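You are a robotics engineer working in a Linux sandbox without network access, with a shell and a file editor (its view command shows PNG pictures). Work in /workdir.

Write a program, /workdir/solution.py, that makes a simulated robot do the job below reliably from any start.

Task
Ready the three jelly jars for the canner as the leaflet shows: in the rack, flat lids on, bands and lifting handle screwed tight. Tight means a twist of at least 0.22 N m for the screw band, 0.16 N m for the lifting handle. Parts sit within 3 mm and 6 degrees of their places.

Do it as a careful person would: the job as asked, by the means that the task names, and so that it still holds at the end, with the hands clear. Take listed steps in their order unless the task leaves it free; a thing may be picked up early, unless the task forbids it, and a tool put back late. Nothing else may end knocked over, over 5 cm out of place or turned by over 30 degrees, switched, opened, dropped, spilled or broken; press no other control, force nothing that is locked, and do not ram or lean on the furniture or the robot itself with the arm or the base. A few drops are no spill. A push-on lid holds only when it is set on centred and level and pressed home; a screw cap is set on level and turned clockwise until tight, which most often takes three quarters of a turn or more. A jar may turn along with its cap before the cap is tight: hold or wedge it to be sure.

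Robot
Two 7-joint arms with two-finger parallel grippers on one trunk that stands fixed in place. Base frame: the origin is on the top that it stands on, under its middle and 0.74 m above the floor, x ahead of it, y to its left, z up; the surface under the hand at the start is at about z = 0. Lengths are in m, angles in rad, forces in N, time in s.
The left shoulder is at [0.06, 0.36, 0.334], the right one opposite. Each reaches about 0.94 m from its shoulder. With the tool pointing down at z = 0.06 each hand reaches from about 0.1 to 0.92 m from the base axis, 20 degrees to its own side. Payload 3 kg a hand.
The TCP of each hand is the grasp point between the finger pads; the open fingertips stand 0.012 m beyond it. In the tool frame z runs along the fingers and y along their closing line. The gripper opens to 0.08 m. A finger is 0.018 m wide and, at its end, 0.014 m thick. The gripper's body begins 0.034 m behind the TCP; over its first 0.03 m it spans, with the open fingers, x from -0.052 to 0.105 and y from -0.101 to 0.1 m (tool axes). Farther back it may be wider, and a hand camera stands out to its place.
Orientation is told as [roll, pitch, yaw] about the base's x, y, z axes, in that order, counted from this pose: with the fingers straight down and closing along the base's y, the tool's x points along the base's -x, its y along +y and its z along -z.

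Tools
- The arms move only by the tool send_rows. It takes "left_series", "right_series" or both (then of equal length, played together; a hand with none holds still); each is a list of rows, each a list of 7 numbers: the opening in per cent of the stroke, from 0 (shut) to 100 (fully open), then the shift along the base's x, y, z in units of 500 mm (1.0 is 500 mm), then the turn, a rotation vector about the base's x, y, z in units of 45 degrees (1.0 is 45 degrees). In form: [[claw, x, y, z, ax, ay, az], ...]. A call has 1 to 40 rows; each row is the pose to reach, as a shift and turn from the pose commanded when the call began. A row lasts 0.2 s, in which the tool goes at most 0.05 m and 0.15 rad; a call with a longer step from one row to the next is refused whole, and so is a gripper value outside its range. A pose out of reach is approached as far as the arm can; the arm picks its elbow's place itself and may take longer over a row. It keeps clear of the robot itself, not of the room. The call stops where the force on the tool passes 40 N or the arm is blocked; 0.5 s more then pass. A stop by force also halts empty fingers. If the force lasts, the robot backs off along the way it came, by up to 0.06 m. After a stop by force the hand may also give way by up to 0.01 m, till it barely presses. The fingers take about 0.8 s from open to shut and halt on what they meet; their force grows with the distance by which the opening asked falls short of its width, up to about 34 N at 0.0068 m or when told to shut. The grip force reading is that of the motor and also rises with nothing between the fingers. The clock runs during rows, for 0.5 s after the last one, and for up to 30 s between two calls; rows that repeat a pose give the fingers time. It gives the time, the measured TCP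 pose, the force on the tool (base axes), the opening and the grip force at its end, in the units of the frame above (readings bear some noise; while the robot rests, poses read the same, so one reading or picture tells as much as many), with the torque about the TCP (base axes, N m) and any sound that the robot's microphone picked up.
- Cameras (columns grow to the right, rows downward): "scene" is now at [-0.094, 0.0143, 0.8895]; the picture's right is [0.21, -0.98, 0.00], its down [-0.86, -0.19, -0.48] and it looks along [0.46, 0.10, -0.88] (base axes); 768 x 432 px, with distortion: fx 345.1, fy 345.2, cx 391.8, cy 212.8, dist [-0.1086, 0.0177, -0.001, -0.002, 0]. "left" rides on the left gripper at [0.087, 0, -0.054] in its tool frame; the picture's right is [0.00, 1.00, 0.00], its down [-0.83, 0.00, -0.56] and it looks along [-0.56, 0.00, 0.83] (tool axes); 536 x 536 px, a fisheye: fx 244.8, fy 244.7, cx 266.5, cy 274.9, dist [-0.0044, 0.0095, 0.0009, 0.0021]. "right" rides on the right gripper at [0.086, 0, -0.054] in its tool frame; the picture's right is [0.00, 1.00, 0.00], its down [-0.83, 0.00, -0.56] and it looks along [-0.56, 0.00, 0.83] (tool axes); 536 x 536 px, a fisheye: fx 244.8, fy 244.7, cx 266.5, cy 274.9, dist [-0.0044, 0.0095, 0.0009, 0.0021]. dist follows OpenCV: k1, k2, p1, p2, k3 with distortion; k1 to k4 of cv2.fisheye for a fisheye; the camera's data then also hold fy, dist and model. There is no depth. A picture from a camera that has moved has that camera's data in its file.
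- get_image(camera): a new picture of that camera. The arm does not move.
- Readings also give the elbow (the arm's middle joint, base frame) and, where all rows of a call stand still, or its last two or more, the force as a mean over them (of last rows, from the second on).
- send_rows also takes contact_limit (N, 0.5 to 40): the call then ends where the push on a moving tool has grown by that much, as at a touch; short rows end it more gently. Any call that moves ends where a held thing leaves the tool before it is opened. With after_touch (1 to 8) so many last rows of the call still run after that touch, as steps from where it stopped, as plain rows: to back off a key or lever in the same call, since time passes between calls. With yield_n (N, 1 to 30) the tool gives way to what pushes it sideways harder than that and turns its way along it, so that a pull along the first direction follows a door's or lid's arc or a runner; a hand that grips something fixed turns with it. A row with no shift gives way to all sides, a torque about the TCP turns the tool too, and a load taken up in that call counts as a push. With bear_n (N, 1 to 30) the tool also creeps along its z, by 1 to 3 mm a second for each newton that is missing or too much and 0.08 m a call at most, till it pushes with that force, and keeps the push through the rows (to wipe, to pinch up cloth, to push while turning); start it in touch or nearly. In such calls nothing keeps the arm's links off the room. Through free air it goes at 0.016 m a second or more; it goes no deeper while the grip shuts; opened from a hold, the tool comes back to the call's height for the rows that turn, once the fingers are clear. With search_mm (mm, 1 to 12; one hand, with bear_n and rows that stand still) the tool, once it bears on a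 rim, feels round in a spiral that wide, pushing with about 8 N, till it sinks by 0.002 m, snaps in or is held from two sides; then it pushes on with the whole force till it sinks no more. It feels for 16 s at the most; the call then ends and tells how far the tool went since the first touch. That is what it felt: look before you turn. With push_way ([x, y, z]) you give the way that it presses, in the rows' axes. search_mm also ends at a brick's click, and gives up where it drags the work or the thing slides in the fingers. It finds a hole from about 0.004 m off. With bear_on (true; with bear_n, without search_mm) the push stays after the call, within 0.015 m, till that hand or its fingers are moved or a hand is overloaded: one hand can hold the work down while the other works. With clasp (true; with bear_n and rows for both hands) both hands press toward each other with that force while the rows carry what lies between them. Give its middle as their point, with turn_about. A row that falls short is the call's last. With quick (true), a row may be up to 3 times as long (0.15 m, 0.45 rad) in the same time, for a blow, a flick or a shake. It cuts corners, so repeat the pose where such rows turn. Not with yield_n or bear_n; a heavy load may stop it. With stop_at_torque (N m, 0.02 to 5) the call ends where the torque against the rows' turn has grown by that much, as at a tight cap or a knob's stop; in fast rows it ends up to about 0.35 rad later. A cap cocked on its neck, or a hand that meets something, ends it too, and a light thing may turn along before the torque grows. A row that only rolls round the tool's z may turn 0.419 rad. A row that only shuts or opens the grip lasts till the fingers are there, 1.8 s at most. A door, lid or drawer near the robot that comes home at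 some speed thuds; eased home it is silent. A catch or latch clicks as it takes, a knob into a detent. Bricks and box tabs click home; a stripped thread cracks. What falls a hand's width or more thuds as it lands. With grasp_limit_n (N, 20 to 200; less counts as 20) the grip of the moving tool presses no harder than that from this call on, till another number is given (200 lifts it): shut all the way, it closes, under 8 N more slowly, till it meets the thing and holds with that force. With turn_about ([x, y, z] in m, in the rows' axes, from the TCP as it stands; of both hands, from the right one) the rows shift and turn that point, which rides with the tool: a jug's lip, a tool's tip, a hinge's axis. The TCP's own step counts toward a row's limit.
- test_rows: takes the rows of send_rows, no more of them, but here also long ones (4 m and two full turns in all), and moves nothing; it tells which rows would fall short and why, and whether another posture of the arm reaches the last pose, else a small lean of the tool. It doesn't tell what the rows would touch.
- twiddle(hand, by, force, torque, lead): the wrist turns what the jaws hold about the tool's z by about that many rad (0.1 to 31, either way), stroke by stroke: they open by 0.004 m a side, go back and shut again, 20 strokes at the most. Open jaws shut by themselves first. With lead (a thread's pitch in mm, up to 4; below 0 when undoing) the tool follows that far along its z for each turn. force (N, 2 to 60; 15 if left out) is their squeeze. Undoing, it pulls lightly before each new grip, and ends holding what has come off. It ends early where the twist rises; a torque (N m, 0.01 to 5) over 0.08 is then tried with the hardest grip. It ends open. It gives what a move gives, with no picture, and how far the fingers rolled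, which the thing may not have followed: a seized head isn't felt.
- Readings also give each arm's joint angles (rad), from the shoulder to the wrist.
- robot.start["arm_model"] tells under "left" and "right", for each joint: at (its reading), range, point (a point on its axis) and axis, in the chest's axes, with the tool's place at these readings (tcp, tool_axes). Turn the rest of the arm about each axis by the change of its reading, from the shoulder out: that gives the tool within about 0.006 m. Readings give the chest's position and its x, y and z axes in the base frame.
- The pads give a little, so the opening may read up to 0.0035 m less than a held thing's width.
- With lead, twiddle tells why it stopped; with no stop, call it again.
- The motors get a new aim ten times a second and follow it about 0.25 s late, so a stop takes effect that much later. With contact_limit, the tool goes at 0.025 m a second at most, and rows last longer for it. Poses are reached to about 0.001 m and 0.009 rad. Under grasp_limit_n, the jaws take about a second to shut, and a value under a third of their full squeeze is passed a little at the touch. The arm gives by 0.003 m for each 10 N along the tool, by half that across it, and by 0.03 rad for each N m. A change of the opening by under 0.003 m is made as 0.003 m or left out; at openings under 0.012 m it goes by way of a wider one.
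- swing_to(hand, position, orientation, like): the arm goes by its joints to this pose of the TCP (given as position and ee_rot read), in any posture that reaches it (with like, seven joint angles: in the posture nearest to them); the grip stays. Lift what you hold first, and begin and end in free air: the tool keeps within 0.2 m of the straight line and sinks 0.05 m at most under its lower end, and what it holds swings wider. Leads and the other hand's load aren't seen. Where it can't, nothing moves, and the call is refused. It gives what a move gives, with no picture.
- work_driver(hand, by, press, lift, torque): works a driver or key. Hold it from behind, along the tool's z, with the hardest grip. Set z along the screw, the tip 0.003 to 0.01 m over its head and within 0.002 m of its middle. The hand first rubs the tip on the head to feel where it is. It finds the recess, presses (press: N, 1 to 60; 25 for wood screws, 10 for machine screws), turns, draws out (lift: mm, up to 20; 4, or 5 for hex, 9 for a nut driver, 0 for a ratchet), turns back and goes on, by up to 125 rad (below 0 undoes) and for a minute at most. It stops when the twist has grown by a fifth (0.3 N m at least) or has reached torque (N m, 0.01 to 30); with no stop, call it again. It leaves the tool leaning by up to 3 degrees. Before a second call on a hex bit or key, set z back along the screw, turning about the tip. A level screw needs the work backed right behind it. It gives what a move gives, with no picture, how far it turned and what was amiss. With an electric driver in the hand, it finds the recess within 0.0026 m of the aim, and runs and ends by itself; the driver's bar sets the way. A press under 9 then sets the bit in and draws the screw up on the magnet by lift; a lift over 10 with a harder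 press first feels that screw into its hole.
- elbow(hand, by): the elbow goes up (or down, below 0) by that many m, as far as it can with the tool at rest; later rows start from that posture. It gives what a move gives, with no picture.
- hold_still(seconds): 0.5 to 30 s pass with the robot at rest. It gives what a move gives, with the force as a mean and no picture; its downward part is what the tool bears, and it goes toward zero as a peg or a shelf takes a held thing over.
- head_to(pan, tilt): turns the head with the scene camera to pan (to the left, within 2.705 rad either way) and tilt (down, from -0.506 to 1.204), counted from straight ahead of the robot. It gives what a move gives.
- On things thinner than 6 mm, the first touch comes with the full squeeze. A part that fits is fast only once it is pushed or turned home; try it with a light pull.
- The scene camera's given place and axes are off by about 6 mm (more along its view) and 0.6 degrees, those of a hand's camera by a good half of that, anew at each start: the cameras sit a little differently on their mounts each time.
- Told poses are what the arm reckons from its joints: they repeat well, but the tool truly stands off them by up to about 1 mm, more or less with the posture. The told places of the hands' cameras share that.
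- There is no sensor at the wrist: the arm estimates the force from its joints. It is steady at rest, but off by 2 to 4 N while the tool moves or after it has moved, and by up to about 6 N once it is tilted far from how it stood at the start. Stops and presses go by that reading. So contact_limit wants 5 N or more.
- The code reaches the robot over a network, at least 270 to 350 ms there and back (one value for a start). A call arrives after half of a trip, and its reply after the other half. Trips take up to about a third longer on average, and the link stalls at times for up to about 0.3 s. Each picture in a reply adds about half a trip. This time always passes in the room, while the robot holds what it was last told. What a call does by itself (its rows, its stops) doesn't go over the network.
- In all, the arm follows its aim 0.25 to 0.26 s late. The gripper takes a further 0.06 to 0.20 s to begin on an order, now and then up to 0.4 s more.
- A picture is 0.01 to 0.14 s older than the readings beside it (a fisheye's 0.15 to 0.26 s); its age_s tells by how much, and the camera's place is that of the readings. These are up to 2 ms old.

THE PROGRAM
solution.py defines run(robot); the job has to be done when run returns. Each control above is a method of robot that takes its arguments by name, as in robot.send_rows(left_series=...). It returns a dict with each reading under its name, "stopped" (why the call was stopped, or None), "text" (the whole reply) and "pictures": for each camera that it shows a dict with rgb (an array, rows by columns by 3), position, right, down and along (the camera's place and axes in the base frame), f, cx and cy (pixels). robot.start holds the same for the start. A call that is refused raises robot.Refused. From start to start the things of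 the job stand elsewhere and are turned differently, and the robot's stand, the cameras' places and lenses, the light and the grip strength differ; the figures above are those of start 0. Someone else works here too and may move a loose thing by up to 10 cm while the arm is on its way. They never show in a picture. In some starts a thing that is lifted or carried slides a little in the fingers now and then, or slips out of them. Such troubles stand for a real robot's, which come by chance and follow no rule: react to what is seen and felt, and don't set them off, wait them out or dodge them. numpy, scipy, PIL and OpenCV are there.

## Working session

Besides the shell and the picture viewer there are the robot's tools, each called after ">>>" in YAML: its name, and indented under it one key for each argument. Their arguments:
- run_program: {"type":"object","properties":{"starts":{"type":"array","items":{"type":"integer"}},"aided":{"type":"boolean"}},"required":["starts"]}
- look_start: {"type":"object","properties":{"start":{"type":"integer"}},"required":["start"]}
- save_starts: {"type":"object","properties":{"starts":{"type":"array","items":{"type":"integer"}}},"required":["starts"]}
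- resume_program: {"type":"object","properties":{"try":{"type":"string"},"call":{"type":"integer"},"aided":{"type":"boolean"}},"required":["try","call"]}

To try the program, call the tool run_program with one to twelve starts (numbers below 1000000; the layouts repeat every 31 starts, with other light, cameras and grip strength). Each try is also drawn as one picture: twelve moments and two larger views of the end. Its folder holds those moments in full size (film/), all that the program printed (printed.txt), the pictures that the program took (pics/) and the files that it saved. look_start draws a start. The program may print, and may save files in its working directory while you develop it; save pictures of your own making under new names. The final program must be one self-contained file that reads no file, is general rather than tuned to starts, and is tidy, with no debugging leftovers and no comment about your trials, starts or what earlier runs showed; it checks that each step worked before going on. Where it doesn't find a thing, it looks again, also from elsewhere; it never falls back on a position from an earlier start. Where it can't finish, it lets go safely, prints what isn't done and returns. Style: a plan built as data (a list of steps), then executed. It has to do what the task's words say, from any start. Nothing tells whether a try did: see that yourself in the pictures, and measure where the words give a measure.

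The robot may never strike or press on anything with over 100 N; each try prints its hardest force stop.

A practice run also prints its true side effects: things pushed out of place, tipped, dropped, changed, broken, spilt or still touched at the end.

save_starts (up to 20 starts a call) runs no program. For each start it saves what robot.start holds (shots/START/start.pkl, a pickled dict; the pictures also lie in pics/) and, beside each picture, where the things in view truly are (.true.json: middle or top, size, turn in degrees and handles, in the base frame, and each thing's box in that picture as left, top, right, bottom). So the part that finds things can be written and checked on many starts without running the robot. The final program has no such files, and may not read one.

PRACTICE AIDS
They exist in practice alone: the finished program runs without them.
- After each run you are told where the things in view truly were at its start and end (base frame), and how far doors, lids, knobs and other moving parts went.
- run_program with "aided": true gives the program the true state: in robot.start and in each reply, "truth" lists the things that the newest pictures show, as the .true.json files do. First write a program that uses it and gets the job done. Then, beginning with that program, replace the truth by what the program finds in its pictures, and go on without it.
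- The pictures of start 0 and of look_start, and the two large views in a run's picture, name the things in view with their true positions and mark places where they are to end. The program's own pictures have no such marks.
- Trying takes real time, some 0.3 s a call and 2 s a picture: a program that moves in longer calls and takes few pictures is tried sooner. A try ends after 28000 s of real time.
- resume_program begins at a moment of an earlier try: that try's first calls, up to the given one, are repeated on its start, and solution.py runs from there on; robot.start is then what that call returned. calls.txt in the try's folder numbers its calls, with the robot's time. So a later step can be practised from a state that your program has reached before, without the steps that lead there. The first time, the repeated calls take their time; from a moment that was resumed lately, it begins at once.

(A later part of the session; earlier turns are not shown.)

```bash
cd /workdir; cat dev/src/30_camera.py dev/src/32_fit.py dev/src/34_rack.py dev/src/35_table.py
```

```text
# --------------------------------------------------------------------------- cameras

def camera_pose(picture):
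    axes = np.transpose([picture["right"], picture["down"], picture["along"]])
    return frame(picture["position"], Rotation.from_matrix(axes).as_matrix())


def sample(image, pixels):
    """Values of an image between its pixels."""
    flat = np.asarray(pixels, np.float32).reshape(-1, 2)
    padded = np.pad(flat, ((0, -len(flat) % 512 or 512), (0, 0))).reshape(-1, 512, 2)
    values = cv2.remap(image, padded, None, cv2.INTER_LINEAR, borderMode=cv2.BORDER_REPLICATE)
    return values.reshape(-1, *image.shape[2:])[:len(flat)].reshape(*np.shape(pixels)[:-1], *image.shape[2:])


def blur(image, sigma):
    return cv2.GaussianBlur(np.asarray(image, np.float32), (0, 0), sigma)


def ramp(value, low, high):
    return np.clip((value - low) / (high - low), 0.0, 1.0)


def chroma_of(rgb):
    light = np.log(blur(rgb, 0.8) + 6.0)
    return light[..., (0, 2)] - light[..., 1:2]


class View:
    """A picture with its lens and pose, its colours sorted by material, and what the gripper hides."""

    def __init__(self, picture, pose=None, tool=None, opening=STROKE, felt=None):
        self.pose = camera_pose(picture) if pose is None else pose
        self.tool = tool
        self.focal = np.array([picture["f"], picture["fy"]])
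        self.middle = np.array([picture["cx"], picture["cy"]])
        self.dist, self.fisheye = np.asarray(picture["dist"], float), picture["model"] == "fisheye"
        self.rgb = blur(picture["rgb"], 0.7)
        self.free = self.free_mask(opening)
        self.felt = self.felt_colour() if felt is None else felt
        self.rgb *= np.exp(np.insert(FELT_CHROMA - self.felt, 1, 0.0)).astype(np.float32)

    @property
    def eye(self):
        return self.pose[:3, 3]

    def project(self, points):
        """Pixels of points in the base frame; those behind the lens fall outside the picture."""
        local, k = (points - self.eye) @ self.pose[:3, :3], self.dist
        if self.fisheye:
            off = np.hypot(local[..., 0], local[..., 1]) + 1e-12
            angle = np.arctan2(off, local[..., 2])
            bent = angle * np.polyval([*k[::-1], 1.0], angle ** 2)
            return local[..., :2] * (bent / off)[..., None] * self.focal + self.middle
        x, y = np.moveaxis(local[..., :2] / np.maximum(local[..., 2:], 1e-6), -1, 0)
        r2 = x * x + y * y
        gain = np.polyval([k[4], k[1], k[0], 1.0], r2)
        flat = np.stack([x * gain + 2 * k[2] * x * y + k[3] * (r2 + 2 * x * x),
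                         y * gain + k[2] * (r2 + 2 * y * y) + 2 * k[3] * x * y], -1)
        return np.clip(flat, -9.0, 9.0) * self.focal + self.middle

    def free_mask(self, opening):
        """One where the picture shows the room, zero at its rim and on the gripper."""
        free = np.zeros(self.rgb.shape[:2], np.uint8)
        if self.fisheye:
            cv2.circle(free, tuple(np.round(self.middle).astype(int).tolist()), len(free) // 2 - 10, 1, -1)
        else:
            free[:] = 1
        if self.tool is not None:
            parts = [grid((-0.032, 0.033), (y, y + 0.025), (-0.1, -0.033)) for y in np.arange(-0.15, 0.15, 0.025)]
            for side in (-1.0, 1.0):
                inner = opening / 2.0 - 0.001
                parts += [grid((-0.01, 0.01), side * (inner + np.array([0.0, 0.017])), (-0.012, 0.013)),
                          grid((-0.012, 0.012), side * (inner + np.array([0.004, 0.028])), (-0.034, -0.008))]
            for part in parts:
                cv2.fillConvexPoly(free, cv2.convexHull(self.project(carry(self.tool, part)).astype(np.int32)), 0)
        return cv2.erode(free, np.ones((7, 7), np.uint8), borderValue=0).astype(np.float32)

    def felt_colour(self):
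        """Red and blue against green on the table's felt, the greenest thing in view."""
        pixels = self.project(grid(np.linspace(0.15, 0.55, 30), np.linspace(-0.5, 0.5, 70), (0.0,)))
        table = sample(chroma_of(self.rgb), pixels)[sample(self.free, pixels) > 0.5]
        return np.median(table[table[:, 0] < np.percentile(table[:, 0], 20) + 0.08], 0)

    @cached_property
    def maps(self):
        """For each material a map from 0 to 1, and the logarithm of the brightness."""
        red, blue = np.moveaxis(chroma_of(self.rgb) - np.float32(FELT_CHROMA), -1, 0)
        felt = 1.0 - ramp(red, 0.07, 0.17)
        jelly = ramp(red, 0.42, 0.7) * ramp(red + blue, 0.45, 0.7)
        gold = np.maximum(ramp(-blue, 0.35, 0.6) * ramp(-red - blue, -0.1, 0.15),
                          ramp(self.rgb[..., 1], 190.0, 220.0) * ramp(-red - blue, -0.15, 0.0))
        grey = ramp(red + blue, 0.1, 0.25) * ramp(blue - 0.25 * red, -0.16, -0.04) * (1.0 - ramp(red, 0.4, 0.55))
        wood = ramp(red, 0.15, 0.3) * ramp(0.25 * red - blue, 0.1, 0.22) * (1.0 - np.maximum(jelly, gold))
        plain = np.maximum(grey, 1.0 - np.max([felt, jelly, gold, wood], 0))
        light = np.log(blur(self.rgb[..., 1], 0.8) + 6.0)
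        usual = np.average(light, weights=felt * self.free + 1e-6)
        dark = grey * (1.0 - ramp(light - usual, 0.3, 0.7))
        return {"felt": felt, "jelly": jelly, "gold": gold, "grey": grey, "wood": wood, "plain": plain, "dark": dark,
                "light": light}

    def cover(self, points):
        """Leaves out the part of the picture that a thing with these points takes up."""
        cv2.fillConvexPoly(self.free, cv2.convexHull(self.project(points).astype(np.int32)), 0.0)

    def read(self, name, points):
        """A map's values at points in the base frame, and whether the picture shows them."""
        pixels = self.project(points)
        return sample(self.maps[name], pixels), sample(self.free, pixels)


def seen(views, name, points):
    """A map's mean over the views that show each point; zero where none does."""
    values, shown = np.swapaxes([view.read(name, points) for view in views], 0, 1)
    return (values * shown).sum(0) / np.maximum(shown.sum(0), 0.5)


def sheet(low, high, height, step):
    """A level grid of points, as an image whose rows go along x and whose columns go along y."""
    xs, ys = np.arange(low[0], high[0], step), np.arange(low[1], high[1], step)
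    return grid(xs, ys, (height,)).reshape(len(xs), len(ys), 3)


def ring_mean(image, inner, outer, step):
    """Around each point of a sheet, the mean between two radii."""
    span = np.arange(-int(outer / step), int(outer / step) + 1) * step
    radius = np.hypot(span[:, None], span)
    kernel = ((radius >= inner) & (radius <= outer)).astype(np.float32)
    return cv2.filter2D(np.asarray(image, np.float32), -1, kernel / kernel.sum(), borderType=cv2.BORDER_CONSTANT)


def peaks(score, points, count, apart, least=-np.inf):
    """The points with the highest scores, no two of them close together."""
    score, points, found = score.ravel().copy(), points.reshape(-1, 3), []
    while len(found) < count and score.max() > least:
        found.append(points[np.argmax(score)])
        score[np.linalg.norm(points - found[-1], axis=1) < apart] = -np.inf
    return found


# --------------------------------------------------------------------------- fitting outlines

def circle_edge(radius, height, facing=1.0, count=48):
    """Points of a circle about z, with the way (out or in) in which the seen surface ends."""
    return ring(radius, height, count), ring(facing, 0.0, count)


def join(*edges):
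    return tuple(np.vstack(part) for part in zip(*edges))


def part_of(edge, keep):
    return edge[0][keep], edge[1][keep]


def silhouette(profile, eye, spacing=0.003):
    """Outline of a turned shape (radius and height, from the bottom up) as seen from a point."""
    profile = np.asarray(profile, float)
    start, end = profile[:-1], profile[1:]
    normal = unit((end - start)[:, ::-1] * (1.0, -1.0))
    cosine = (np.sum(normal * start, 1) - normal[:, 1] * eye[2]) / (normal[:, 0] * np.hypot(*eye[:2]) + 1e-12)
    limit = np.arccos(np.clip(cosine, -1.0, 1.0))
    share = lambda length: (np.arange(round(length / spacing)) + 0.5)[:, None] / max(round(length / spacing), 1)
    rows = []
    for k in range(len(start)):
        if abs(cosine[k]) < 1.0:
            a, b = np.r_[start[k], limit[k], normal[k]], np.r_[end[k], limit[k], normal[k]]
            rows.append(a + share(np.linalg.norm(b - a)) * (b - a))
        if k:
            a, b = np.r_[start[k], limit[k - 1], normal[k - 1]], np.r_[start[k], limit[k], normal[k]]
            rows.append(a + share(start[k, 0] * abs(limit[k] - limit[k - 1])) * (b - a))
    rows = np.vstack(rows)
    radius, height, angle, out, up = np.vstack([rows, rows * (1, 1, -1, 1, 1)]).T
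    way = np.stack([np.cos(angle + np.arctan2(eye[1], eye[0])), np.sin(angle + np.arctan2(eye[1], eye[0])), 0 * angle], -1)
    points, rough = way * radius[:, None] + height[:, None] * Z, way * out[:, None] + up[:, None] * Z
    sight, around = unit(eye - points), np.cross(Z, way)
    across = np.cross(around, sight)
    on_face = np.abs(np.sum(rough * sight, 1)) < 1e-6
    normals = unit(np.where(on_face[:, None], rough, across * np.sign(np.sum(across * rough, 1))[:, None]))
    ray = points[:, None] + sight[:, None] * np.linspace(-0.05, 0.05, 26)[:, None]
    inside = np.hypot(ray[..., 0], ray[..., 1]) < np.interp(ray[..., 2], profile[:, 1], profile[:, 0]) - 0.0005
    return points[~inside.any(1)], normals[~inside.any(1)]


def hidden(points, eye, solids):
    """Which points lie behind one of the solids."""
    if not len(points):
        return np.zeros(0, bool)
    depth = np.linspace(0.0, 1.0, 25)[1:, None] ** 2
    return clearance(points[:, None] + (eye - points)[:, None] * depth, solids, most=0.002) < 0.0


def free_motions(pose, shifts=(X, Y, Z), turns=None):
    """The small motions that a fit may use, about the pose's own origin; it may tip unless told otherwise."""
    turns = pose[:3, :2].T if turns is None else turns
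    return np.array([[*way, 0, 0, 0] for way in shifts] + [[0, 0, 0, *(25.0 * np.asarray(way))] for way in turns], float)


def sliding(pose):
    return free_motions(pose, (X, Y), ())


def tipping(pose):
    return free_motions(pose, (X, Y))


def moved(pose, change):
    return frame(pose[:3, 3] + change[:3], nudge(change)[:3, :3] @ pose[:3, :3])


def find_edges(view, shape, pose, reach, hiders):
    """For the outline points that a view shows: points, pixels, pixel normals, offsets to edges, strengths."""
    points, normals = shape.outline(carry(inverse(pose), [view.eye])[0])
    points, normals = carry(pose, points), normals @ pose[:3, :3].T
    keep = (sample(view.free, view.project(points)) > 0.5) & ~hidden(points, view.eye, hiders)
    points, normals = points[keep], normals[keep]
    pixels = view.project(points)
    across = unit(view.project(points + 1e-4 * normals) - pixels)
    span = max(reach * view.focal[0] / np.linalg.norm(pose[:3, 3] - view.eye), 1.5)
    offsets = np.arange(-np.ceil(span) - 1.5, np.ceil(span) + 2.0, 0.5)
    line = sample(view.rgb, pixels[:, None] + offsets[:, None] * across[:, None])
    strength, offsets = shape.contrast(line[:, :-4], line[:, 4:]), offsets[2:-2]
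    crest = (strength[:, 1:-1] >= strength[:, :-2]) & (strength[:, 1:-1] > strength[:, 2:])
    worth = np.maximum(strength[:, 1:-1], 0.0) ** 0.5 * crest * np.exp(-0.7 * (offsets[1:-1] / span) ** 2)
    rows, best = np.arange(len(points)), np.argmax(worth, 1) + 1
    before, top, after = (strength[rows, best + k] for k in (-1, 0, 1))
    fine = np.clip(0.25 * (before - after) / np.minimum(before - 2.0 * top + after, -1e-9), -0.25, 0.25)
    return points, pixels, across, offsets[best] + fine, np.clip(top, 0.0, 1.0) * (worth[rows, best - 1] > 0.0)


def fit(views, shape, pose, reaches=(0.008, 0.005, 0.003, 0.002, 0.0015), motions=free_motions, hiders=()):
    """Moves a shape onto the edges in the views. Gives its pose and the share of its outline that fits."""
    for reach in reaches:
        ways, slopes, offsets, weights = motions(pose), [], [], []
        for view in views:
            points, pixels, across, offset, strength = find_edges(view, shape, pose, reach, hiders)
            steps = ways[:, None, :3] + np.cross(ways[:, None, 3:], points - pose[:3, 3])
            slopes.append(np.sum((view.project(points + 1e-5 * steps) - pixels) * across, -1).T / 1e-5)
            offsets.append(offset)
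            weights.append(strength)
        slopes, offsets, weights = np.vstack(slopes), np.concatenate(offsets), np.concatenate(weights)
        change = np.zeros(len(ways))
        for slack in 250.0 * reach * np.array([3.0, 2.0, 1.5, 1.2, 1.2]):
            weight = weights / (1.0 + ((offsets - slopes @ change) / max(slack, 0.6)) ** 2)
            normal = (slopes.T * weight) @ slopes + np.eye(len(ways)) / 0.002 ** 2
            change = np.linalg.solve(normal, (slopes.T * weight) @ offsets)
        pose = moved(pose, change @ ways)
    return pose, agreement(views, shape, pose, hiders)


def agreement(views, shape, pose, hiders=()):
    """The share of a shape's outline that lies on edges, which glare may swell; low where little of it shows."""
    total, count = 0.0, 0
    for view in views:
        offsets, strengths = find_edges(view, shape, pose, 0.0015, hiders)[3:]
        total += max(strengths @ np.exp(-0.5 * ((offsets - swell) / 0.9) ** 2) for swell in (0.0, 0.5, 1.0))
        count += len(offsets)
    return total / max(count, 25)


def best_fit(views, shape, poses, keep=3, **options):
    """The best fit from several first guesses."""
    rough = sorted((fit(views, shape, pose, (0.009, 0.006, 0.004), **options) for pose in poses), key=lambda f: -f[1])
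    return max((fit(views, shape, pose, (0.004, 0.003, 0.002, 0.0015), **options) for pose, _ in rough[:keep]),
               key=lambda f: f[1])


def slide_onto(views, shape, pose, hiders=()):
    """Fits a shape that can only have slid sideways, from farther off if it doesn't fit well nearby."""
    near = fit(views, shape, pose, (0.005, 0.003, 0.002, 0.0015), sliding, hiders)
    if near[1] > 0.7:
        return near
    wide = best_fit(views, shape, shifted(pose, ring(0.007, 0.0, 6)), motions=sliding, hiders=hiders)
    return wide if wide[1] > near[1] + 0.08 else near


def step_of(weights, full, floor=12.0):
    """Contrast: how far a mix of red, green and blue falls from inside to outside, against the brightness."""
    return lambda inner, outer: (inner - outer) @ np.float32(weights) / (full * ((inner + outer).mean(-1) / 2.0 + floor))


def any_step(inner, outer):
    """Contrast of any change in brightness or, counting more, in colour."""
    change = np.log((inner + 8.0) / (outer + 8.0))
    light = change.mean(-1)
    return np.sqrt(np.minimum(light ** 2, 0.05 + 0.1 * light ** 2) + 8.0 * np.var(change, -1)) / 0.2


# --------------------------------------------------------------------------- finding the rack

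CUPS = ring(CUP_SPREAD, RACK_FLOOR, 3)
HOLES = CUPS[:, None] + carry(spin(Z, np.pi / 2.0), np.vstack([np.zeros(3), ring(HOLE_SPREAD, 0.0, 6)]))


class Rack:
    """The disc with three cups round a stud; its frame lies on the table, with x toward the first cup."""

    contrast = staticmethod(step_of((1.0, -1.5, 0.6), 0.12))

    def outline(self, eye):
        return circle_edge(RACK_RADIUS, 0.002, count=120)

    def solids(self, pose):
        return [Solid(pose, (RACK_RADIUS - 0.001, 0.001)), Solid(pose, (0.008, CUP_RIM))] + [
            Solid(pose @ frame(cup * (1.0, 1.0, 0.0)), (0.031, CUP_RIM)) for cup in CUPS]


RACK = Rack()


def spot_rack(views, low=(0.1, -0.55), high=(0.65, 0.55)):
    """The middle of the disc that has felt round it and none on it, with how well it stands out."""
    step = 0.003
    points = sheet(low, high, RACK_FLOOR, step)
    felt = seen(views, "felt", points)
    metal = seen(views, "grey", points) + seen(views, "jelly", points)
    score = (ring_mean(metal - felt, 0.0, RACK_RADIUS - 0.003, step)
             + ring_mean(felt - metal, RACK_RADIUS + 0.003, RACK_RADIUS + 0.02, step)) / 2.0
    return peaks(score, points, 1, 0.0)[0] * (1.0, 1.0, 0.0), score.max()


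def find_holes(view, middle, cups=(0, 1, 2), yaws=np.radians(np.arange(-60.0, 60.0, 3.0)), reach=0.03):
    """The rack's rough pose by the holes in the given cups, which holes were found, and their pixels."""
    step, half = 0.0005, 0.082 + reach
    points = sheet(middle - half, middle + half, RACK_FLOOR, step)
    light, shown = view.read("light", points)
    dark = np.clip(blur(light, 0.004 / step) - blur(light, 0.0016 / step), -0.3, 0.3) * shown
    index = lambda spots: tuple(np.moveaxis(np.round((spots[..., :2] - points[0, 0, :2]) / step).astype(int), -1, 0))
    shifts = lambda most, by: grid(*[np.arange(-most, most + 1e-9, by)] * 2, (0.0,))
    poses = (frame(middle + shifts(reach, 0.002))[:, None] @ spin(Z, yaws)).reshape(-1, 4, 4)
    loose = cv2.dilate(dark, np.ones((7, 7), np.uint8))
    pose = poses[np.argmax(loose[index(carry(poses, HOLES[list(cups)].reshape(-1, 3)))].sum(1))]
    found, spots = [], []
    for holes in HOLES[list(cups)]:
        tries = carry(pose, holes) + shifts(0.005, step)[:, None]
        for hole, row, column in zip(holes, *index(tries[np.argmax(dark[index(tries)].sum(1))])):
            patch = np.s_[row - 7:row + 8, column - 7:column + 8]
            top = np.unravel_index(np.argmax(dark[patch]), (15, 15))
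            sight = view.eye - points[row, column]
            at_rim = points[row, column] + sight * (CUP_RIM - RACK_FLOOR) / sight[2] - carry(pose, holes)[0]
            whole = shown[patch].min() > 0.5 and np.hypot(*at_rim[:2]) < 0.026
            if whole and dark[patch].max() > 0.05 and 2 < min(top) and max(top) < 12:
                weight = np.maximum(dark[patch] - 0.6 * dark[patch].max(), 0.0)
                found.append(hole)
                spots.append(np.tensordot(weight, points[patch], 2) / weight.sum())
    return pose, np.reshape(found, (-1, 3)), view.project(np.reshape(spots, (-1, 3)))


def fit_holes(views, rack, cups):
    """The rack's pose made exact by the holes that show in the given cups."""
    middle, yaw = rack[:3, 3], turn_between(Z, X, rack[:3, 0])
    sightings = [(view, *find_holes(view, middle, cups, yaw + np.radians(np.arange(-6.0, 7.0, 1.5)), 0.004)[1:])
                 for view in views]

    def misses(x):
        return np.concatenate([(x - (*middle[:2], yaw)) / (0.004, 0.004, 0.2)] + [
            (view.project(carry(level_pose(*x), holes)) - pixels).ravel() for view, holes, pixels in sightings])

    best = least_squares(misses, (*middle[:2], yaw), loss="soft_l1", f_scale=0.7, x_scale=0.01).x
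    log("     holes", [len(s[1]) for s in sightings], (best - (*middle[:2], yaw)) * (1000, 1000, 57.3), "rms", np.sqrt(np.mean(misses(best) ** 2)))  # dev
    return level_pose(*best)


def calibrate(views, mount, middle):
    """The camera's true place on the tool and the rack's pose, from several views of the empty rack."""
    sightings = [(view, *find_holes(view, middle)) for view in views]
    sightings = [sighting for sighting in sightings if len(sighting[2]) >= 12]
    if len(sightings) < 2:
        return None
    first = sightings[0][1]
    yaw = np.arctan2(first[1, 0], first[0, 0])

    def misses(x):
        out = [x[:3] / 0.01, x[3:6] / 0.01]
        for view, pose, holes, pixels in sightings:
            thirds = np.round(turn_between(Z, first[:3, 0], pose[:3, 0]) / (2.0 * np.pi / 3.0))
            view.pose = view.tool @ mount @ nudge(x[:6])
            out.append((view.project(carry(level_pose(*x[6:8], x[8] + thirds * 2.0 * np.pi / 3.0), holes)) - pixels).ravel())
        return np.concatenate(out)

    fit = least_squares(misses, [0, 0, 0, 0, 0, 0, *first[:2, 3], yaw], loss="soft_l1", f_scale=0.5, x_scale=0.01)
    log("calibrate", fit.x, "rms", np.sqrt(np.mean(misses(fit.x)[6:] ** 2)), [len(s[2]) for s in sightings])  # dev
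    if np.median(np.abs(misses(fit.x))) > 1.0:
        return None
    return mount @ nudge(fit.x[:6]), level_pose(*fit.x[6:])


# --------------------------------------------------------------------------- finding the table, boards and leaflet

def table_edge(views, rack, way, least):
    """How far the felt goes along x or y before the wooden rim and the wall; least where that doesn't show."""
    reach = np.arange(rack[:3, 3] @ way + 0.32, rack[:3, 3] @ way + 0.8, 0.004)
    across = Y if way[0] else X
    points = reach[:, None, None] * way + (np.arange(-0.7, 0.7, 0.01) + rack[:3, 3] @ across)[:, None] * across
    rim = np.min([seen(views, name, points + out * way)
                  for name, out in (("felt", -0.04), ("felt", -0.02), ("wood", 0.0))], 0).sum(1)
    log("edge", way, reach[np.argmax(rim)] - rack[:3, 3] @ way, rim.max())  # dev
    return max(reach[np.argmax(rim)] + 0.005, least) if rim.max() > 4.0 else least


def level_motions(pose):
    return free_motions(pose, (X, Y), (0.25 * Z,))


def line_edge(a, b, outward, spacing=0.005):
    points = np.linspace(a, b, int(np.linalg.norm(np.subtract(a, b)) / spacing))[1:-1]
    return points, np.broadcast_to(unit(outward), points.shape)


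class Board:
    """A wooden board; its frame lies on the table under its middle."""

    contrast = staticmethod(step_of((1.0, -1.0, 0.0), 0.15))

    def __init__(self, length, width, socket=None):
        self.half, self.socket = np.array([length, width]) / 2.0, socket

    def outline(self, eye):
        x, y = self.half
        return join(*(line_edge((side * x, -y, BOARD_TOP), (side * x, y, BOARD_TOP), side * X) for side in (-1, 1)),
                    *(line_edge((-x, side * y, BOARD_TOP), (x, side * y, BOARD_TOP), side * Y) for side in (-1, 1)))

    def find(self, views, low, high):
        """Its pose, with x toward the socket if it has one, and how well it stands out."""
        step, yaws = 0.005, np.radians(np.arange(-90.0, 90.0, 4.0))
        points, offsets = sheet(low, high, BOARD_TOP, step), sheet((-0.2, -0.2), (0.201, 0.201), 0.0, step)
        wood = np.float32(seen(views, "wood", points) - seen(views, "felt", points))
        scores = []
        for yaw in yaws:
            beyond = (np.abs(offsets @ spin(Z, yaw)[:3, :2]) - self.half).max(-1)
            inside, around = beyond < 0.0, (beyond > 0.0) & (beyond < 0.02)
            kernel = np.float32(inside / inside.sum() - around / around.sum())
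            scores.append(cv2.filter2D(wood, -1, kernel, borderType=cv2.BORDER_CONSTANT) / 2.0)
        turn, row, column = np.unravel_index(np.argmax(scores), np.shape(scores))
        pose = fit(views, self, level_pose(*points[row, column, :2], yaws[turn]), motions=level_motions)[0]
        if self.socket:
            pose = max((pose, pose @ spin(Z, np.pi)), key=lambda way: -seen(
                views, "wood", carry(way, ring(0.003, 0.04, 8) + self.socket * X)).mean() + seen(
                views, "wood", carry(way, ring(0.011, 0.04, 8) + self.socket * X)).mean())
        return pose, np.max(scores)

    def solids(self, pose):
        socket = [Solid(pose @ frame(self.socket * X), (0.015, 0.04))] if self.socket else []
        return [Solid(pose, (*self.half, BOARD_TOP))] + socket


class Leaflet:
    """The folded card that stands behind the rack; its frame lies on the table under its ridge."""

    depth, width, height = 0.0965, 0.21, 0.265
    contrast = staticmethod(any_step)

    def face(self, across, up):
        """Points of the printed face, or of the table before it where up is below zero."""
        y, up = grid(across, up).T
        return np.stack([np.where(up > 0.0, up * self.depth / self.height, up) - self.depth, y, np.maximum(up, 0.0)], -1)

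    def outline(self, eye):
        foot = self.face((-self.width, self.width), (0.0,))
        top = self.face((-self.width, self.width), (0.15,))
        return join(line_edge(*foot, (-self.depth, 0.0, -self.height)),
                    line_edge(foot[0], top[0], -Y), line_edge(foot[1], top[1], Y))

    def find(self, views, rack):
        """Its pose, and how well it stands out."""
        inside = np.vstack([self.face(np.linspace(-0.2, 0.2, 15), (0.008, 0.02)),
                            self.face((-0.2, -0.19, 0.19, 0.2), np.linspace(0.01, 0.07, 4))])
        around = np.vstack([self.face(np.linspace(-0.2, 0.2, 15), (-0.006, -0.018)),
                            self.face((-0.23, -0.22, 0.22, 0.23), np.linspace(0.01, 0.07, 4))])
        spots = rack[:3, 3] + grid(np.arange(0.18, 0.36, 0.008), np.arange(-0.25, 0.25, 0.008), (0.0,))
        poses = (frame(spots)[:, None] @ spin(Z, np.radians(np.arange(-9.0, 10.0, 3.0)))).reshape(-1, 4, 4)
        scores = seen(views, "plain", carry(poses, inside)).mean(1) - seen(views, "plain", carry(poses, around)).mean(1)
        return fit(views, self, poses[np.argmax(scores)], (0.006, 0.004, 0.003, 0.002), level_motions)[0], scores.max()

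    def solids(self, pose):
        lean, half = np.arctan2(self.depth, self.height), np.hypot(self.depth, self.height) / 2.0
        faces = [frame((0.0, 0.0, self.height)) @ spin(Y, side * lean) @ frame((side * 0.015, 0.0, -half))
                 for side in (-1.0, 1.0)]
        return [Solid(pose @ face, (0.016, self.width, half)) for face in faces] + [
            Solid(pose, (self.depth / 2.0, self.width, self.height / 2.0))]


JAR_BOARD, LID_BOARD, LEAFLET = Board(0.3, 0.1, socket=0.13), Board(0.26, 0.17), Leaflet()
```

```bash
cd /workdir; for r in 009 010 011 012; do echo "=== $r"; ls runs/${r}_start0; wc runs/${r}_start0/printed.txt; done; grep -n "turned" runs/020_start24/log.txt | head -60 | cut -c1-220
```

```text
=== 009
calls.txt
film
film.png
log.txt
pics
printed.txt
solution.py
0 0 0 runs/009_start0/printed.txt
=== 010
calls.txt
film
film.png
log.txt
pics
printed.txt
solution.py
  1  21 141 runs/010_start0/printed.txt
=== 011
calls.txt
film
film.png
log.txt
printed.txt
solution.py
0 0 0 runs/011_start0/printed.txt
=== 012
calls.txt
film
film.png
log.txt
printed.txt
solution.py
0 0 0 runs/012_start0/printed.txt
454:     turned 4.51 [('band', [0.405, -0.111, 0.064], 30.0, 0), ('jar', [0.405, -0.11, 0.034], -144.0, 0), ('rack', [0.352, -0.108, 0.013], -92.0, 0)]
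456:     turned 5.01 [('band', [0.405, -0.111, 0.063], 0.0, 0), ('jar', [0.405, -0.111, 0.034], -144.0, 0), ('rack', [0.352, -0.108, 0.013], -93.0, 0)]
464:     turned 5.44 [('band', [0.405, -0.111, 0.063], -28.0, 0), ('jar', [0.405, -0.111, 0.034], -144.0, 0), ('rack', [0.352, -0.108, 0.013], -93.0, 0)]
466:     turned 7.84 [('band', [0.406, -0.111, 0.061], 176.0, 0), ('jar', [0.406, -0.111, 0.034], 175.0, 0), ('rack', [0.353, -0.108, 0.013], -93.0, 0)]
468:     turned 9.50 [('band', [0.406, -0.113, 0.061], 75.0, 0), ('jar', [0.406, -0.113, 0.034], 74.0, 0), ('rack', [0.354, -0.108, 0.013], -93.0, 0)]
476:     turned 11.87 [('band', [0.407, -0.112, 0.061], -81.0, 0), ('jar', [0.407, -0.112, 0.034], -81.0, 0), ('rack', [0.354, -0.109, 0.013], -94.0, 0)]
478:     turned 12.80 [('band', [0.407, -0.113, 0.062], -140.0, 0), ('jar', [0.407, -0.112, 0.034], -140.0, 0), ('rack', [0.354, -0.109, 0.013], -94.0, 0)]
481:     turned 12.84 [('band', [0.408, -0.113, 0.062], -143.0, 0), ('jar', [0.408, -0.113, 0.034], -142.0, 0), ('rack', [0.355, -0.109, 0.013], -94.0, 0)]
547:     turned 4.39 [('band', [0.333, -0.063, 0.064], -11.0, 0), ('jar', [0.333, -0.063, 0.034], 163.0, 0), ('rack', [0.355, -0.109, 0.013], -94.0, 0)]
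549:     turned 4.98 [('band', [0.333, -0.063, 0.063], -48.0, 0), ('jar', [0.333, -0.063, 0.034], 163.0, 0), ('rack', [0.355, -0.109, 0.013], -94.0, 0)]
557:     turned 5.43 [('band', [0.333, -0.063, 0.063], -78.0, 0), ('jar', [0.333, -0.063, 0.034], 163.0, 0), ('rack', [0.355, -0.109, 0.013], -94.0, 0)]
559:     turned 6.08 [('band', [0.333, -0.064, 0.063], -121.0, 0), ('jar', [0.333, -0.064, 0.034], 163.0, 0), ('rack', [0.355, -0.109, 0.013], -94.0, 0)]
562:     turned 6.27 [('band', [0.334, -0.065, 0.062], -134.0, 0), ('jar', [0.334, -0.065, 0.034], 161.0, 0), ('rack', [0.356, -0.111, 0.013], -95.0, 0)]
```

```bash
cd /workdir; for r in 009 010 011 012; do echo "=== $r"; wc -l runs/${r}_start0/log.txt; done; cut -c1-260 runs/010_start0/log.txt | tail -60; cat runs/010_start0/printed.txt
```

```text
=== 009
39 runs/009_start0/log.txt
=== 010
102 runs/010_start0/log.txt
=== 011
48 runs/011_start0/log.txt
=== 012
27 runs/012_start0/log.txt
rows right 357.0 [0.3605, 0.0008, 0.3009] [0.005, -0.003, 0.602] F [-2.2, -0.4, 1.0] T [0.25, -0.04, 0.67] w 0.0546 32.2 
      L [0.22, -0.28, -0.95] [-2.339, -1.571, 0.74]
   T rack [0.356, 0.095, 0.013] y-90 t0 | jar [0.36, 0.001, 0.266] y154 t0 | lid [0.36, 0.001, 0.297] y159 t0 | band [0.36, 0.001, 0.294] y-44 t0
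rows right 358.8 [0.3603, 0.0006, 0.3009] [0.004, -0.005, 0.557] F [-1.0, -0.4, 1.6] T [0.31, -0.27, 0.76] w 0.0546 33.2 
      L [0.22, -0.37, -0.99] [-2.768, -1.571, 1.171]
   T rack [0.356, 0.095, 0.013] y-90 t0 | jar [0.36, 0.001, 0.266] y155 t0 | lid [0.36, 0.001, 0.297] y159 t0 | band [0.36, 0.001, 0.294] y-44 t0
rows right 360.5 [0.3597, 0.0006, 0.3009] [0.003, -0.005, 0.501] F [-0.1, -1.4, 1.5] T [0.34, -0.1, 0.67] w 0.0549 34.2 
      L [0.22, -0.36, -1.0] [2.955, -1.571, 1.735]
   T rack [0.356, 0.095, 0.013] y-90 t0 | jar [0.36, 0.001, 0.266] y155 t0 | lid [0.36, 0.001, 0.297] y160 t0 | band [0.36, 0.001, 0.294] y-44 t0
rows right 362.2 [0.3602, 0.0006, 0.3009] [0.003, -0.005, 0.447] F [0.0, -0.7, 2.1] T [0.25, 0.08, 0.51] w 0.0553 33.9 
      L [0.19, -0.35, -0.89] [-3.03, -1.571, 1.442]
   T rack [0.356, 0.095, 0.013] y-90 t0 | jar [0.36, 0.001, 0.266] y155 t0 | lid [0.36, 0.001, 0.297] y160 t0 | band [0.36, 0.001, 0.294] y-44 t0
rows right 364.0 [0.3597, 0.0006, 0.3009] [0.003, -0.005, 0.398] F [0.0, -0.8, 2.3] T [0.05, -0.12, 0.29] w 0.0553 33.6 
      L [0.31, -0.3, -0.82] [3.105, -1.571, 1.592]
   T rack [0.356, 0.095, 0.013] y-90 t0 | jar [0.36, 0.001, 0.266] y155 t0 | lid [0.36, 0.001, 0.297] y160 t0 | band [0.36, 0.001, 0.294] y-44 t0
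rows right 365.7 [0.3596, 0.0005, 0.3009] [0.004, -0.007, 0.344] F [0.5, -0.3, 2.0] T [0.02, -0.08, 0.31] w 0.0549 34.3 
      L [0.21, -0.37, -0.71] [-3.068, -1.571, 1.485]
   T rack [0.356, 0.095, 0.013] y-90 t0 | jar [0.36, 0.001, 0.266] y155 t0 | lid [0.36, 0.001, 0.297] y160 t0 | band [0.36, 0.001, 0.294] y-43 t0
rows right 367.6 [0.3604, 0.0008, 0.3007] [0.004, -0.005, 0.288] F [-0.1, -0.5, 1.1] T [0.09, -0.07, 0.09] w 0.0546 33.7 
      L [0.28, -0.32, -0.48] [-2.97, -1.571, 1.393]
   T rack [0.356, 0.095, 0.013] y-90 t0 | jar [0.36, 0.001, 0.266] y156 t0 | lid [0.36, 0.001, 0.297] y160 t0 | band [0.36, 0.001, 0.294] y-43 t0
rows right 369.3 [0.36, 0.0009, 0.3007] [0.002, -0.005, 0.244] F [-0.4, -0.8, 1.4] T [0.01, -0.25, 0.14] w 0.0546 32.1 
      L [0.15, -0.28, -0.74] [-3.035, -1.571, 1.452]
   T rack [0.356, 0.095, 0.013] y-90 t0 | jar [0.36, 0.001, 0.266] y155 t0 | lid [0.36, 0.001, 0.297] y160 t0 | band [0.36, 0.001, 0.294] y-43 t0
rows right 371.0 [0.3601, 0.001, 0.3006] [0.002, 0.0, 0.206] F [-0.8, 0.0, 0.7] T [0.06, -0.05, 0.72] w 0.0546 32.9 
      L [0.3, -0.37, -1.11] [-3.114, -1.571, 1.517]
   T rack [0.356, 0.095, 0.013] y-90 t0 | jar [0.36, 0.001, 0.266] y155 t0 | lid [0.36, 0.001, 0.297] y159 t0 | band [0.36, 0.001, 0.294] y-44 t0
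rows right 372.8 [0.3603, 0.0008, 0.3007] [0.002, -0.002, 0.157] F [0.1, 0.0, 0.8] T [0.28, -0.22, 0.77] w 0.0546 32.5 
      L [0.26, -0.39, -1.06] [2.634, -1.571, 2.052]
   T rack [0.356, 0.095, 0.013] y-90 t0 | jar [0.36, 0.001, 0.266] y154 t0 | lid [0.359, 0.001, 0.297] y159 t0 | band [0.36, 0.001, 0.294] y-44 t0
rows right 374.5 [0.3597, 0.0004, 0.3009] [0.002, -0.001, 0.101] F [-1.3, 0.2, 1.2] T [0.09, -0.24, 0.69] w 0.0549 33.8 
      L [0.32, -0.33, -0.91] [3.079, -1.571, 1.611]
   T rack [0.356, 0.095, 0.013] y-90 t0 | jar [0.36, 0.001, 0.266] y155 t0 | lid [0.36, 0.001, 0.297] y159 t0 | band [0.36, 0.001, 0.294] y-44 t0
rows right 376.3 [0.3601, 0.0004, 0.3009] [0.002, -0.002, 0.047] F [-0.8, 0.0, 0.9] T [-0.1, -0.15, 0.7] w 0.0553 34.2 
      L [0.21, -0.36, -0.84] [3.124, -1.571, 1.569]
   T rack [0.356, 0.095, 0.013] y-90 t0 | jar [0.36, 0.001, 0.266] y155 t0 | lid [0.36, 0.001, 0.297] y159 t0 | band [0.36, 0.001, 0.294] y-44 t0
rows right 378.0 [0.36, 0.0003, 0.3009] [0.001, -0.002, -0.003] F [-1.2, 0.7, 0.6] T [-0.17, -0.27, 0.5] w 0.0553 34.3 
      L [0.17, -0.36, -0.67] [-2.878, -1.571, 1.292]
   T rack [0.356, 0.095, 0.013] y-90 t0 | jar [0.36, 0.001, 0.266] y155 t0 | lid [0.36, 0.001, 0.297] y160 t0 | band [0.36, 0.001, 0.294] y-44 t0
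rows right 379.7 [0.3598, 0.0002, 0.3009] [0.002, -0.002, -0.057] F [-1.1, 1.2, 0.9] T [-0.24, -0.23, 0.26] w 0.0549 33.7 
      L [0.35, -0.31, -0.53] [-2.972, -1.571, 1.391]
   T rack [0.356, 0.095, 0.013] y-90 t0 | jar [0.36, 0.001, 0.266] y155 t0 | lid [0.36, 0.001, 0.297] y160 t0 | band [0.36, 0.001, 0.294] y-44 t0
rows right 381.4 [0.3601, 0.0003, 0.3011] [0.006, -0.002, -0.115] F [-0.6, -0.3, 0.3] T [0.08, -0.12, 0.13] w 0.0546 33.2 
      L [0.05, -0.36, -0.45] [2.981, -1.571, 1.724]
   T rack [0.356, 0.095, 0.013] y-90 t0 | jar [0.36, 0.001, 0.266] y155 t0 | lid [0.36, 0.001, 0.297] y160 t0 | band [0.36, 0.001, 0.294] y-44 t0
rows right 383.2 [0.36, 0.0003, 0.301] [0.004, -0.002, -0.155] F [-0.6, 0.4, 0.9] T [-0.24, -0.02, 0.36] w 0.0546 32.3 
      L [0.54, -0.29, -0.63] [-2.881, -1.571, 1.298]
   T rack [0.356, 0.095, 0.013] y-90 t0 | jar [0.36, 0.001, 0.266] y155 t0 | lid [0.36, 0.001, 0.297] y160 t0 | band [0.36, 0.001, 0.294] y-44 t0
rows right 385.1 [0.3599, 0.0002, 0.301] [0.003, -0.005, -0.194] F [-0.1, -0.6, 0.9] T [0.16, -0.05, 0.76] w 0.0546 32.5 
      L [0.32, -0.34, -1.05] [-3.14, -1.571, 1.544]
   T rack [0.356, 0.095, 0.013] y-90 t0 | jar [0.36, 0.001, 0.266] y154 t0 | lid [0.36, 0.001, 0.297] y159 t0 | band [0.36, 0.001, 0.294] y-45 t0
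rows right 386.9 [0.3599, 0.0004, 0.3011] [0.007, -0.003, -0.242] F [-0.3, -1.1, 1.4] T [0.02, -0.21, 0.57] w 0.0546 32.5 
      L [0.33, -0.41, -1.04] [2.765, -1.571, 1.922]
   T rack [0.356, 0.095, 0.013] y-90 t0 | jar [0.36, 0.001, 0.266] y154 t0 | lid [0.36, 0.001, 0.297] y159 t0 | band [0.36, 0.001, 0.294] y-45 t0
rows right 388.5 [0.3601, 0.0008, 0.3011] [0.007, -0.003, -0.3] F [-1.5, -1.0, 0.5] T [0.05, -0.25, 0.5] w 0.0549 34.1 
      L [0.33, -0.35, -0.9] [-2.742, -1.571, 1.15]
   T rack [0.356, 0.095, 0.013] y-90 t0 | jar [0.36, 0.001, 0.266] y154 t0 | lid [0.36, 0.001, 0.297] y159 t0 | band [0.36, 0.001, 0.294] y-45 t0
rows right 390.3 [0.3601, 0.0005, 0.3011] [0.005, -0.005, -0.346] F [-1.1, -0.3, 0.6] T [0.13, -0.27, 0.45] w 0.0553 34.3 
      L [0.32, -0.33, -0.9] [-2.876, -1.571, 1.286]
   T rack [0.356, 0.095, 0.013] y-90 t0 | jar [0.36, 0.001, 0.266] y155 t0 | lid [0.36, 0.001, 0.297] y159 t0 | band [0.36, 0.001, 0.294] y-45 t0
<frozen runpy>:88: UserWarning: Gimbal lock detected. Setting third angle to zero since it is not possible to uniquely determine all angles.
```

```bash
cd /workdir; cut -c1-250 runs/011_start0/log.txt | tail -40; echo; cut -c1-250 runs/012_start0/log.txt | tail -50
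```

```text
0.15 {'bear_n': 7} [0.409, 0.0948, 0.067] -0.079 [-1.2, -0.5, 6.5] -0.06 jar y-116 band y54 z0.062 rel 170 
0.15 {'bear_n': 7} [0.4089, 0.0942, 0.0669] -0.232 [-1.7, -1.0, 8.0] -0.12 jar y-124 band y45 z0.062 rel 169 
0 {'bear_n': 30} [0.4098, 0.0943, 0.0667] -0.234 [-5.6, -5.1, 30.5] -0.17 jar y-124 band y45 z0.062 rel 169 
-0.2 {'bear_n': 30} [0.4103, 0.0948, 0.0669] -0.035 [-3.0, -4.3, 29.8] -0.12 jar y-123 band y56 z0.062 rel 179 
0 {'bear_n': 10} [0.4091, 0.0944, 0.0668] -0.035 [0.6, 1.2, 9.7] -0.04 jar y-123 band y57 z0.062 rel 180 
0.15 {'bear_n': 10} [0.4086, 0.0939, 0.0666] -0.185 [-0.4, -1.7, 9.3] -0.02 jar y-124 band y48 z0.062 rel 172 
0.15 {'bear_n': 10} [0.4091, 0.0943, 0.0666] -0.326 [-0.6, -2.1, 9.5] -0.05 jar y-128 band y40 z0.062 rel 168 
0.15 {'bear_n': 10} [0.4093, 0.0943, 0.0666] -0.484 [-0.8, -1.3, 11.1] -0.08 jar y-137 band y31 z0.062 rel 168 
0 {'bear_n': 30} [0.4096, 0.0943, 0.0664] -0.483 [-4.4, -7.5, 30.5] -0.03 jar y-136 band y31 z0.062 rel 167 
-0.2 {'bear_n': 30} [0.4106, 0.0944, 0.0664] -0.286 [-1.1, -6.8, 28.9] -0.05 jar y-134 band y42 z0.062 rel 176 
0 {'bear_n': 13} [0.4103, 0.0947, 0.0666] -0.284 [0.9, -2.9, 14.5] -0.04 jar y-134 band y42 z0.062 rel 176 
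0.15 {'bear_n': 13} [0.4094, 0.0946, 0.0667] -0.43 [-1.8, -2.6, 13.8] -0.05 jar y-136 band y34 z0.062 rel 170 
0.15 {'bear_n': 13} [0.4095, 0.0944, 0.0666] -0.574 [-0.7, -2.9, 13.7] 0.05 jar y-141 band y26 z0.062 rel 167 
0.15 {'bear_n': 13} [0.4092, 0.0939, 0.0667] -0.728 [-1.4, -2.8, 14.0] 0.02 jar y-149 band y17 z0.062 rel 166 
0 {'bear_n': 30} [0.4095, 0.0939, 0.0665] -0.728 [-4.2, -6.4, 30.5] -0.01 jar y-149 band y17 z0.062 rel 166 
-0.2 {'bear_n': 30} [0.4103, 0.0944, 0.0666] -0.538 [-4.3, -6.5, 29.2] -0.24 jar y-148 band y28 z0.062 rel 176 
0 {'bear_n': 16} [0.4102, 0.0947, 0.0668] -0.536 [-0.9, -3.0, 16.6] -0.22 jar y-148 band y28 z0.062 rel 176 
0.15 {'bear_n': 16} [0.4099, 0.0944, 0.0666] -0.681 [-1.1, -3.8, 17.7] 0.11 jar y-149 band y19 z0.062 rel 168 
0.15 {'bear_n': 16} [0.4094, 0.0941, 0.0667] -0.824 [-1.6, -3.1, 16.5] 0.04 jar y-154 band y11 z0.062 rel 165 
0.15 {'bear_n': 16} [0.4098, 0.0941, 0.0667] -0.976 [-1.7, -4.5, 16.3] -0.13 jar y-163 band y3 z0.062 rel 166 
0 {'bear_n': 30} [0.4097, 0.0941, 0.0665] -0.977 [-4.3, -7.9, 31.8] -0.18 jar y-163 band y2 z0.062 rel 165 
-0.2 {'bear_n': 30} [0.4099, 0.0945, 0.0666] -0.786 [-3.9, -7.8, 30.7] -0.14 jar y-162 band y13 z0.062 rel 175 
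0 {'bear_n': 20} [0.4098, 0.0946, 0.0667] -0.784 [-1.4, -4.9, 20.9] -0.1 jar y-162 band y13 z0.062 rel 175 
0.15 {'bear_n': 20} [0.4096, 0.0943, 0.0665] -0.929 [-2.5, -5.0, 22.5] 0.06 jar y-163 band y5 z0.062 rel 168 
0.15 {'bear_n': 20} [0.4096, 0.094, 0.0665] -1.073 [-2.1, -4.9, 21.1] 0.04 jar y-168 band y-3 z0.062 rel 165 
0.15 {'bear_n': 20} [0.4095, 0.094, 0.0666] -1.225 [-3.4, -5.0, 22.0] 0.05 jar y-176 band y-12 z0.062 rel 164 
0 {'bear_n': 30} [0.4097, 0.0941, 0.0665] -1.227 [-4.7, -6.3, 28.4] 0.01 jar y-176 band y-12 z0.062 rel 164 
-0.2 {'bear_n': 30} [0.4106, 0.0942, 0.0666] -1.033 [-3.9, -7.3, 31.1] 0.01 jar y-174 band y-1 z0.062 rel 173 
0 {'bear_n': 25} [0.4106, 0.0943, 0.0667] -1.033 [-2.4, -4.8, 23.8] 0.02 jar y-174 band y-1 z0.062 rel 173 
0.15 {'bear_n': 25} [0.4099, 0.0943, 0.0667] -1.18 [-2.4, -5.2, 22.7] -0.02 jar y-175 band y-9 z0.062 rel 166 
0.15 {'bear_n': 25} [0.4096, 0.0945, 0.0667] -1.326 [-4.4, -5.0, 24.9] 0.06 jar y179 band y-18 z0.062 rel 163 
0.15 {'bear_n': 25} [0.4096, 0.0941, 0.0667] -1.475 [-3.3, -5.4, 24.3] 0.06 jar y171 band y-26 z0.062 rel 163 
0 {'bear_n': 30} [0.4099, 0.0943, 0.0667] -1.477 [-6.0, -7.1, 30.3] 0.01 jar y171 band y-26 z0.062 rel 163 
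-0.2 {'bear_n': 30} [0.4104, 0.0943, 0.0667] -1.283 [-4.1, -7.4, 30.4] -0.11 jar y172 band y-15 z0.062 rel 173 
0 {'bear_n': 30} [0.4102, 0.0945, 0.0665] -1.281 [-2.7, -6.4, 26.9] -0.06 jar y172 band y-15 z0.062 rel 173 
0.15 {'bear_n': 30} [0.41, 0.0946, 0.0664] -1.424 [-5.1, -6.7, 30.0] -0.06 jar y172 band y-23 z0.062 rel 165 
0.15 {'bear_n': 30} [0.4093, 0.0946, 0.0665] -1.574 [-5.4, -7.3, 29.8] 0.13 jar y166 band y-32 z0.062 rel 162 
0.15 {'bear_n': 30} [0.4095, 0.0947, 0.0665] -1.723 [-4.7, -6.6, 30.3] 0.17 jar y158 band y-41 z0.062 rel 161 
0 {'bear_n': 30} [0.4095, 0.0949, 0.0665] -1.728 [-4.2, -5.9, 28.0] 0.02 jar y158 band y-41 z0.062 rel 161 
-0.2 {'bear_n': 30} [0.4102, 0.0943, 0.0663] -1.537 [-4.9, -7.9, 30.1] -0.37 jar y168 band y-30 z0.062 rel 162 

0 [0 0 0] {'bear_n': 15} [0.4102, 0.0954, 0.0668] [0.011, -0.009, 0.47] [-0.1, 1.1, 15.0] 0.11 jar y-95 band y86 z0.062 rel 181 [0.356, 0.093] -89.0 [0] 
0.3 [0 0 0] {'bear_n': 15} [0.4095, 0.0949, 0.0665] [0.014, 0.0, 0.167] [-0.6, -3.2, 15.7] -0.14 jar y-98 band y68 z0.062 rel 166 [0.356, 0.093] -89.0 [0] 
0 [0.    0.001 0.   ] {'bear_n': 15} [0.4096, 0.0952, 0.0666] [0.011, 0.002, 0.168] [-2.3, -6.3, 17.2] -0.13 jar y-98 band y68 z0.062 rel 166 [0.356, 0.093] -89.0 [1] 
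0.12 [0 0 0] {'bear_n': 15} [0.4094, 0.0951, 0.0666] [0.011, 0.004, 0.054] [-2.2, -7.3, 16.2] 0.21 jar y-104 band y62 z0.062 rel 166 [0.356, 0.093] -89.0 [1] 
0 [0.    0.001 0.   ] {'bear_n': 15} [0.4095, 0.0954, 0.0667] [0.009, 0.004, 0.051] [-1.8, -7.9, 15.1] 0.13 jar y-104 band y62 z0.062 rel 166 [0.356, 0.093] -89.0 [1] 
0.12 [0 0 0] {'bear_n': 15} [0.4096, 0.0952, 0.0667] [0.007, 0.002, -0.07] [-1.0, -7.1, 16.1] 0.13 jar y-110 band y55 z0.062 rel 165 [0.356, 0.093] -89.0 [1] 
0 [0.    0.001 0.   ] {'bear_n': 15} [0.4099, 0.0959, 0.0669] [0.004, 0.003, -0.071] [-1.2, -6.5, 14.4] 0.05 jar y-110 band y55 z0.062 rel 165 [0.356, 0.094] -89.0 [1] 
0.12 [0 0 0] {'bear_n': 15} [0.4094, 0.0956, 0.0669] [0.003, 0.005, -0.191] [-2.2, -7.3, 16.1] -0.04 jar y-117 band y48 z0.062 rel 165 [0.356, 0.094] -89.0 [1] 
0 [0.    0.001 0.   ] {'bear_n': 15} [0.4095, 0.0971, 0.0668] [0.005, 0.003, -0.192] [-1.9, -6.3, 15.5] -0.09 jar y-117 band y48 z0.062 rel 165 [0.356, 0.095] -89.0 [1] 
0.12 [0 0 0] {'bear_n': 15} [0.41, 0.0973, 0.0668] [0.004, 0.007, -0.304] [-2.1, -7.0, 15.4] 0.05 jar y-124 band y41 z0.062 rel 165 [0.356, 0.095] -89.0 [1] 
0 [0.    0.001 0.   ] {'bear_n': 15} [0.4103, 0.0984, 0.0669] [0.004, 0.007, -0.305] [-1.3, -6.2, 14.5] 0.03 jar y-124 band y41 z0.062 rel 165 [0.356, 0.096] -89.0 [1] 
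0.12 [0 0 0] {'bear_n': 15} [0.41, 0.0979, 0.0669] [0.005, 0.009, -0.426] [-2.1, -7.0, 16.6] 0.08 jar y-131 band y34 z0.062 rel 165 [0.356, 0.097] -89.0 [1] 
0 [0.    0.001 0.   ] {'bear_n': 15} [0.4101, 0.0989, 0.0669] [0.004, 0.011, -0.43] [-2.4, -7.1, 14.8] -0.01 jar y-131 band y34 z0.062 rel 165 [0.356, 0.097] -89.0 [1] 
0.12 [0 0 0] {'bear_n': 15} [0.41, 0.0989, 0.067] [0.002, 0.011, -0.545] [-1.4, -5.9, 14.4] 0.01 jar y-137 band y27 z0.062 rel 164 [0.356, 0.097] -89.0 [1] 
0 [0.    0.001 0.   ] {'bear_n': 15} [0.41, 0.0999, 0.0668] [0.004, 0.009, -0.546] [0.5, -5.8, 13.8] 0.04 jar y-137 band y27 z0.062 rel 164 [0.356, 0.098] -89.0 [1] 
0.12 [0 0 0] {'bear_n': 15} [0.4103, 0.0999, 0.0668] [0.0, 0.007, -0.67] [-0.5, -7.1, 15.6] 0.09 jar y-144 band y20 z0.062 rel 164 [0.356, 0.099] -89.0 [1] 
0 [ 0.    -0.003  0.   ] {'bear_n': 30} [0.4103, 0.0994, 0.0664] [0.014, 0.012, -0.67] [-2.7, -4.9, 27.9] 0.0 jar y-144 band y20 z0.062 rel 164 [0.356, 0.099] -89.0 [0] 
-0.3 [0 0 0] {'bear_n': 30} [0.4104, 0.0997, 0.0666] [0.016, 0.005, -0.377] [-1.8, -6.2, 30.3] -0.16 jar y-143 band y37 z0.062 rel 180 [0.356, 0.099] -89.0 [0] 
pad slip
0 [ 0.     0.    -0.001] {} [0.4105, 0.0997, 0.0666] [0.016, 0.005, -0.377] [-2.5, -4.6, 32.1] -0.16 jar y-143 band y37 z0.062 rel 180 [0.356, 0.099] -89.0 [0] 
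0 [ 0.     0.    -0.001] {} [0.4105, 0.0998, 0.0666] [0.016, 0.005, -0.375] [-3.2, -5.3, 34.6] -0.13 jar y-143 band y37 z0.062 rel 180 [0.356, 0.099] -89.0 [0] 
0 [ 0.     0.    -0.001] {} [0.4105, 0.0998, 0.0666] [0.016, 0.003, -0.375] [-4.0, -6.1, 37.2] -0.13 jar y-143 band y37 z0.062 rel 180 [0.356, 0.099] -89.0 [0] 
0 [ 0.     0.    -0.001] {} [0.4106, 0.0999, 0.0665] [0.016, 0.003, -0.375] [-4.6, -6.9, 39.6] -0.12 jar y-143 band y37 z0.062 rel 180 [0.356, 0.099] -89.0 [0] 
0 [ 0.     0.    -0.001] {} [0.4105, 0.1002, 0.0667] [0.017, 0.004, -0.373] [-0.6, -1.2, 3.4] -0.07 jar y-143 band y37 z0.062 rel 180 [0.357, 0.099] -89.0 [0] ['stops so far: 1, the hardest at 44 N', 'stopped in row 3 (right hand): the force on the t
0 [ 0.     0.    -0.001] {} [0.4105, 0.1001, 0.0667] [0.017, 0.004, -0.373] [-1.4, -2.3, 5.3] -0.05 jar y-143 band y37 z0.062 rel 180 [0.357, 0.099] -89.0 [0] ['stops so far: 1, the hardest at 44 N']
0 [ 0.     0.    -0.001] {} [0.4106, 0.1002, 0.0667] [0.017, 0.003, -0.375] [-2.0, -3.1, 7.8] -0.05 jar y-143 band y37 z0.062 rel 180 [0.357, 0.099] -89.0 [0] ['stops so far: 1, the hardest at 44 N']
0 [ 0.     0.    -0.001] {} [0.4106, 0.1002, 0.0667] [0.017, 0.004, -0.374] [-2.8, -3.8, 10.2] -0.05 jar y-143 band y37 z0.062 rel 180 [0.357, 0.099] -89.0 [0] ['stops so far: 1, the hardest at 44 N']
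```

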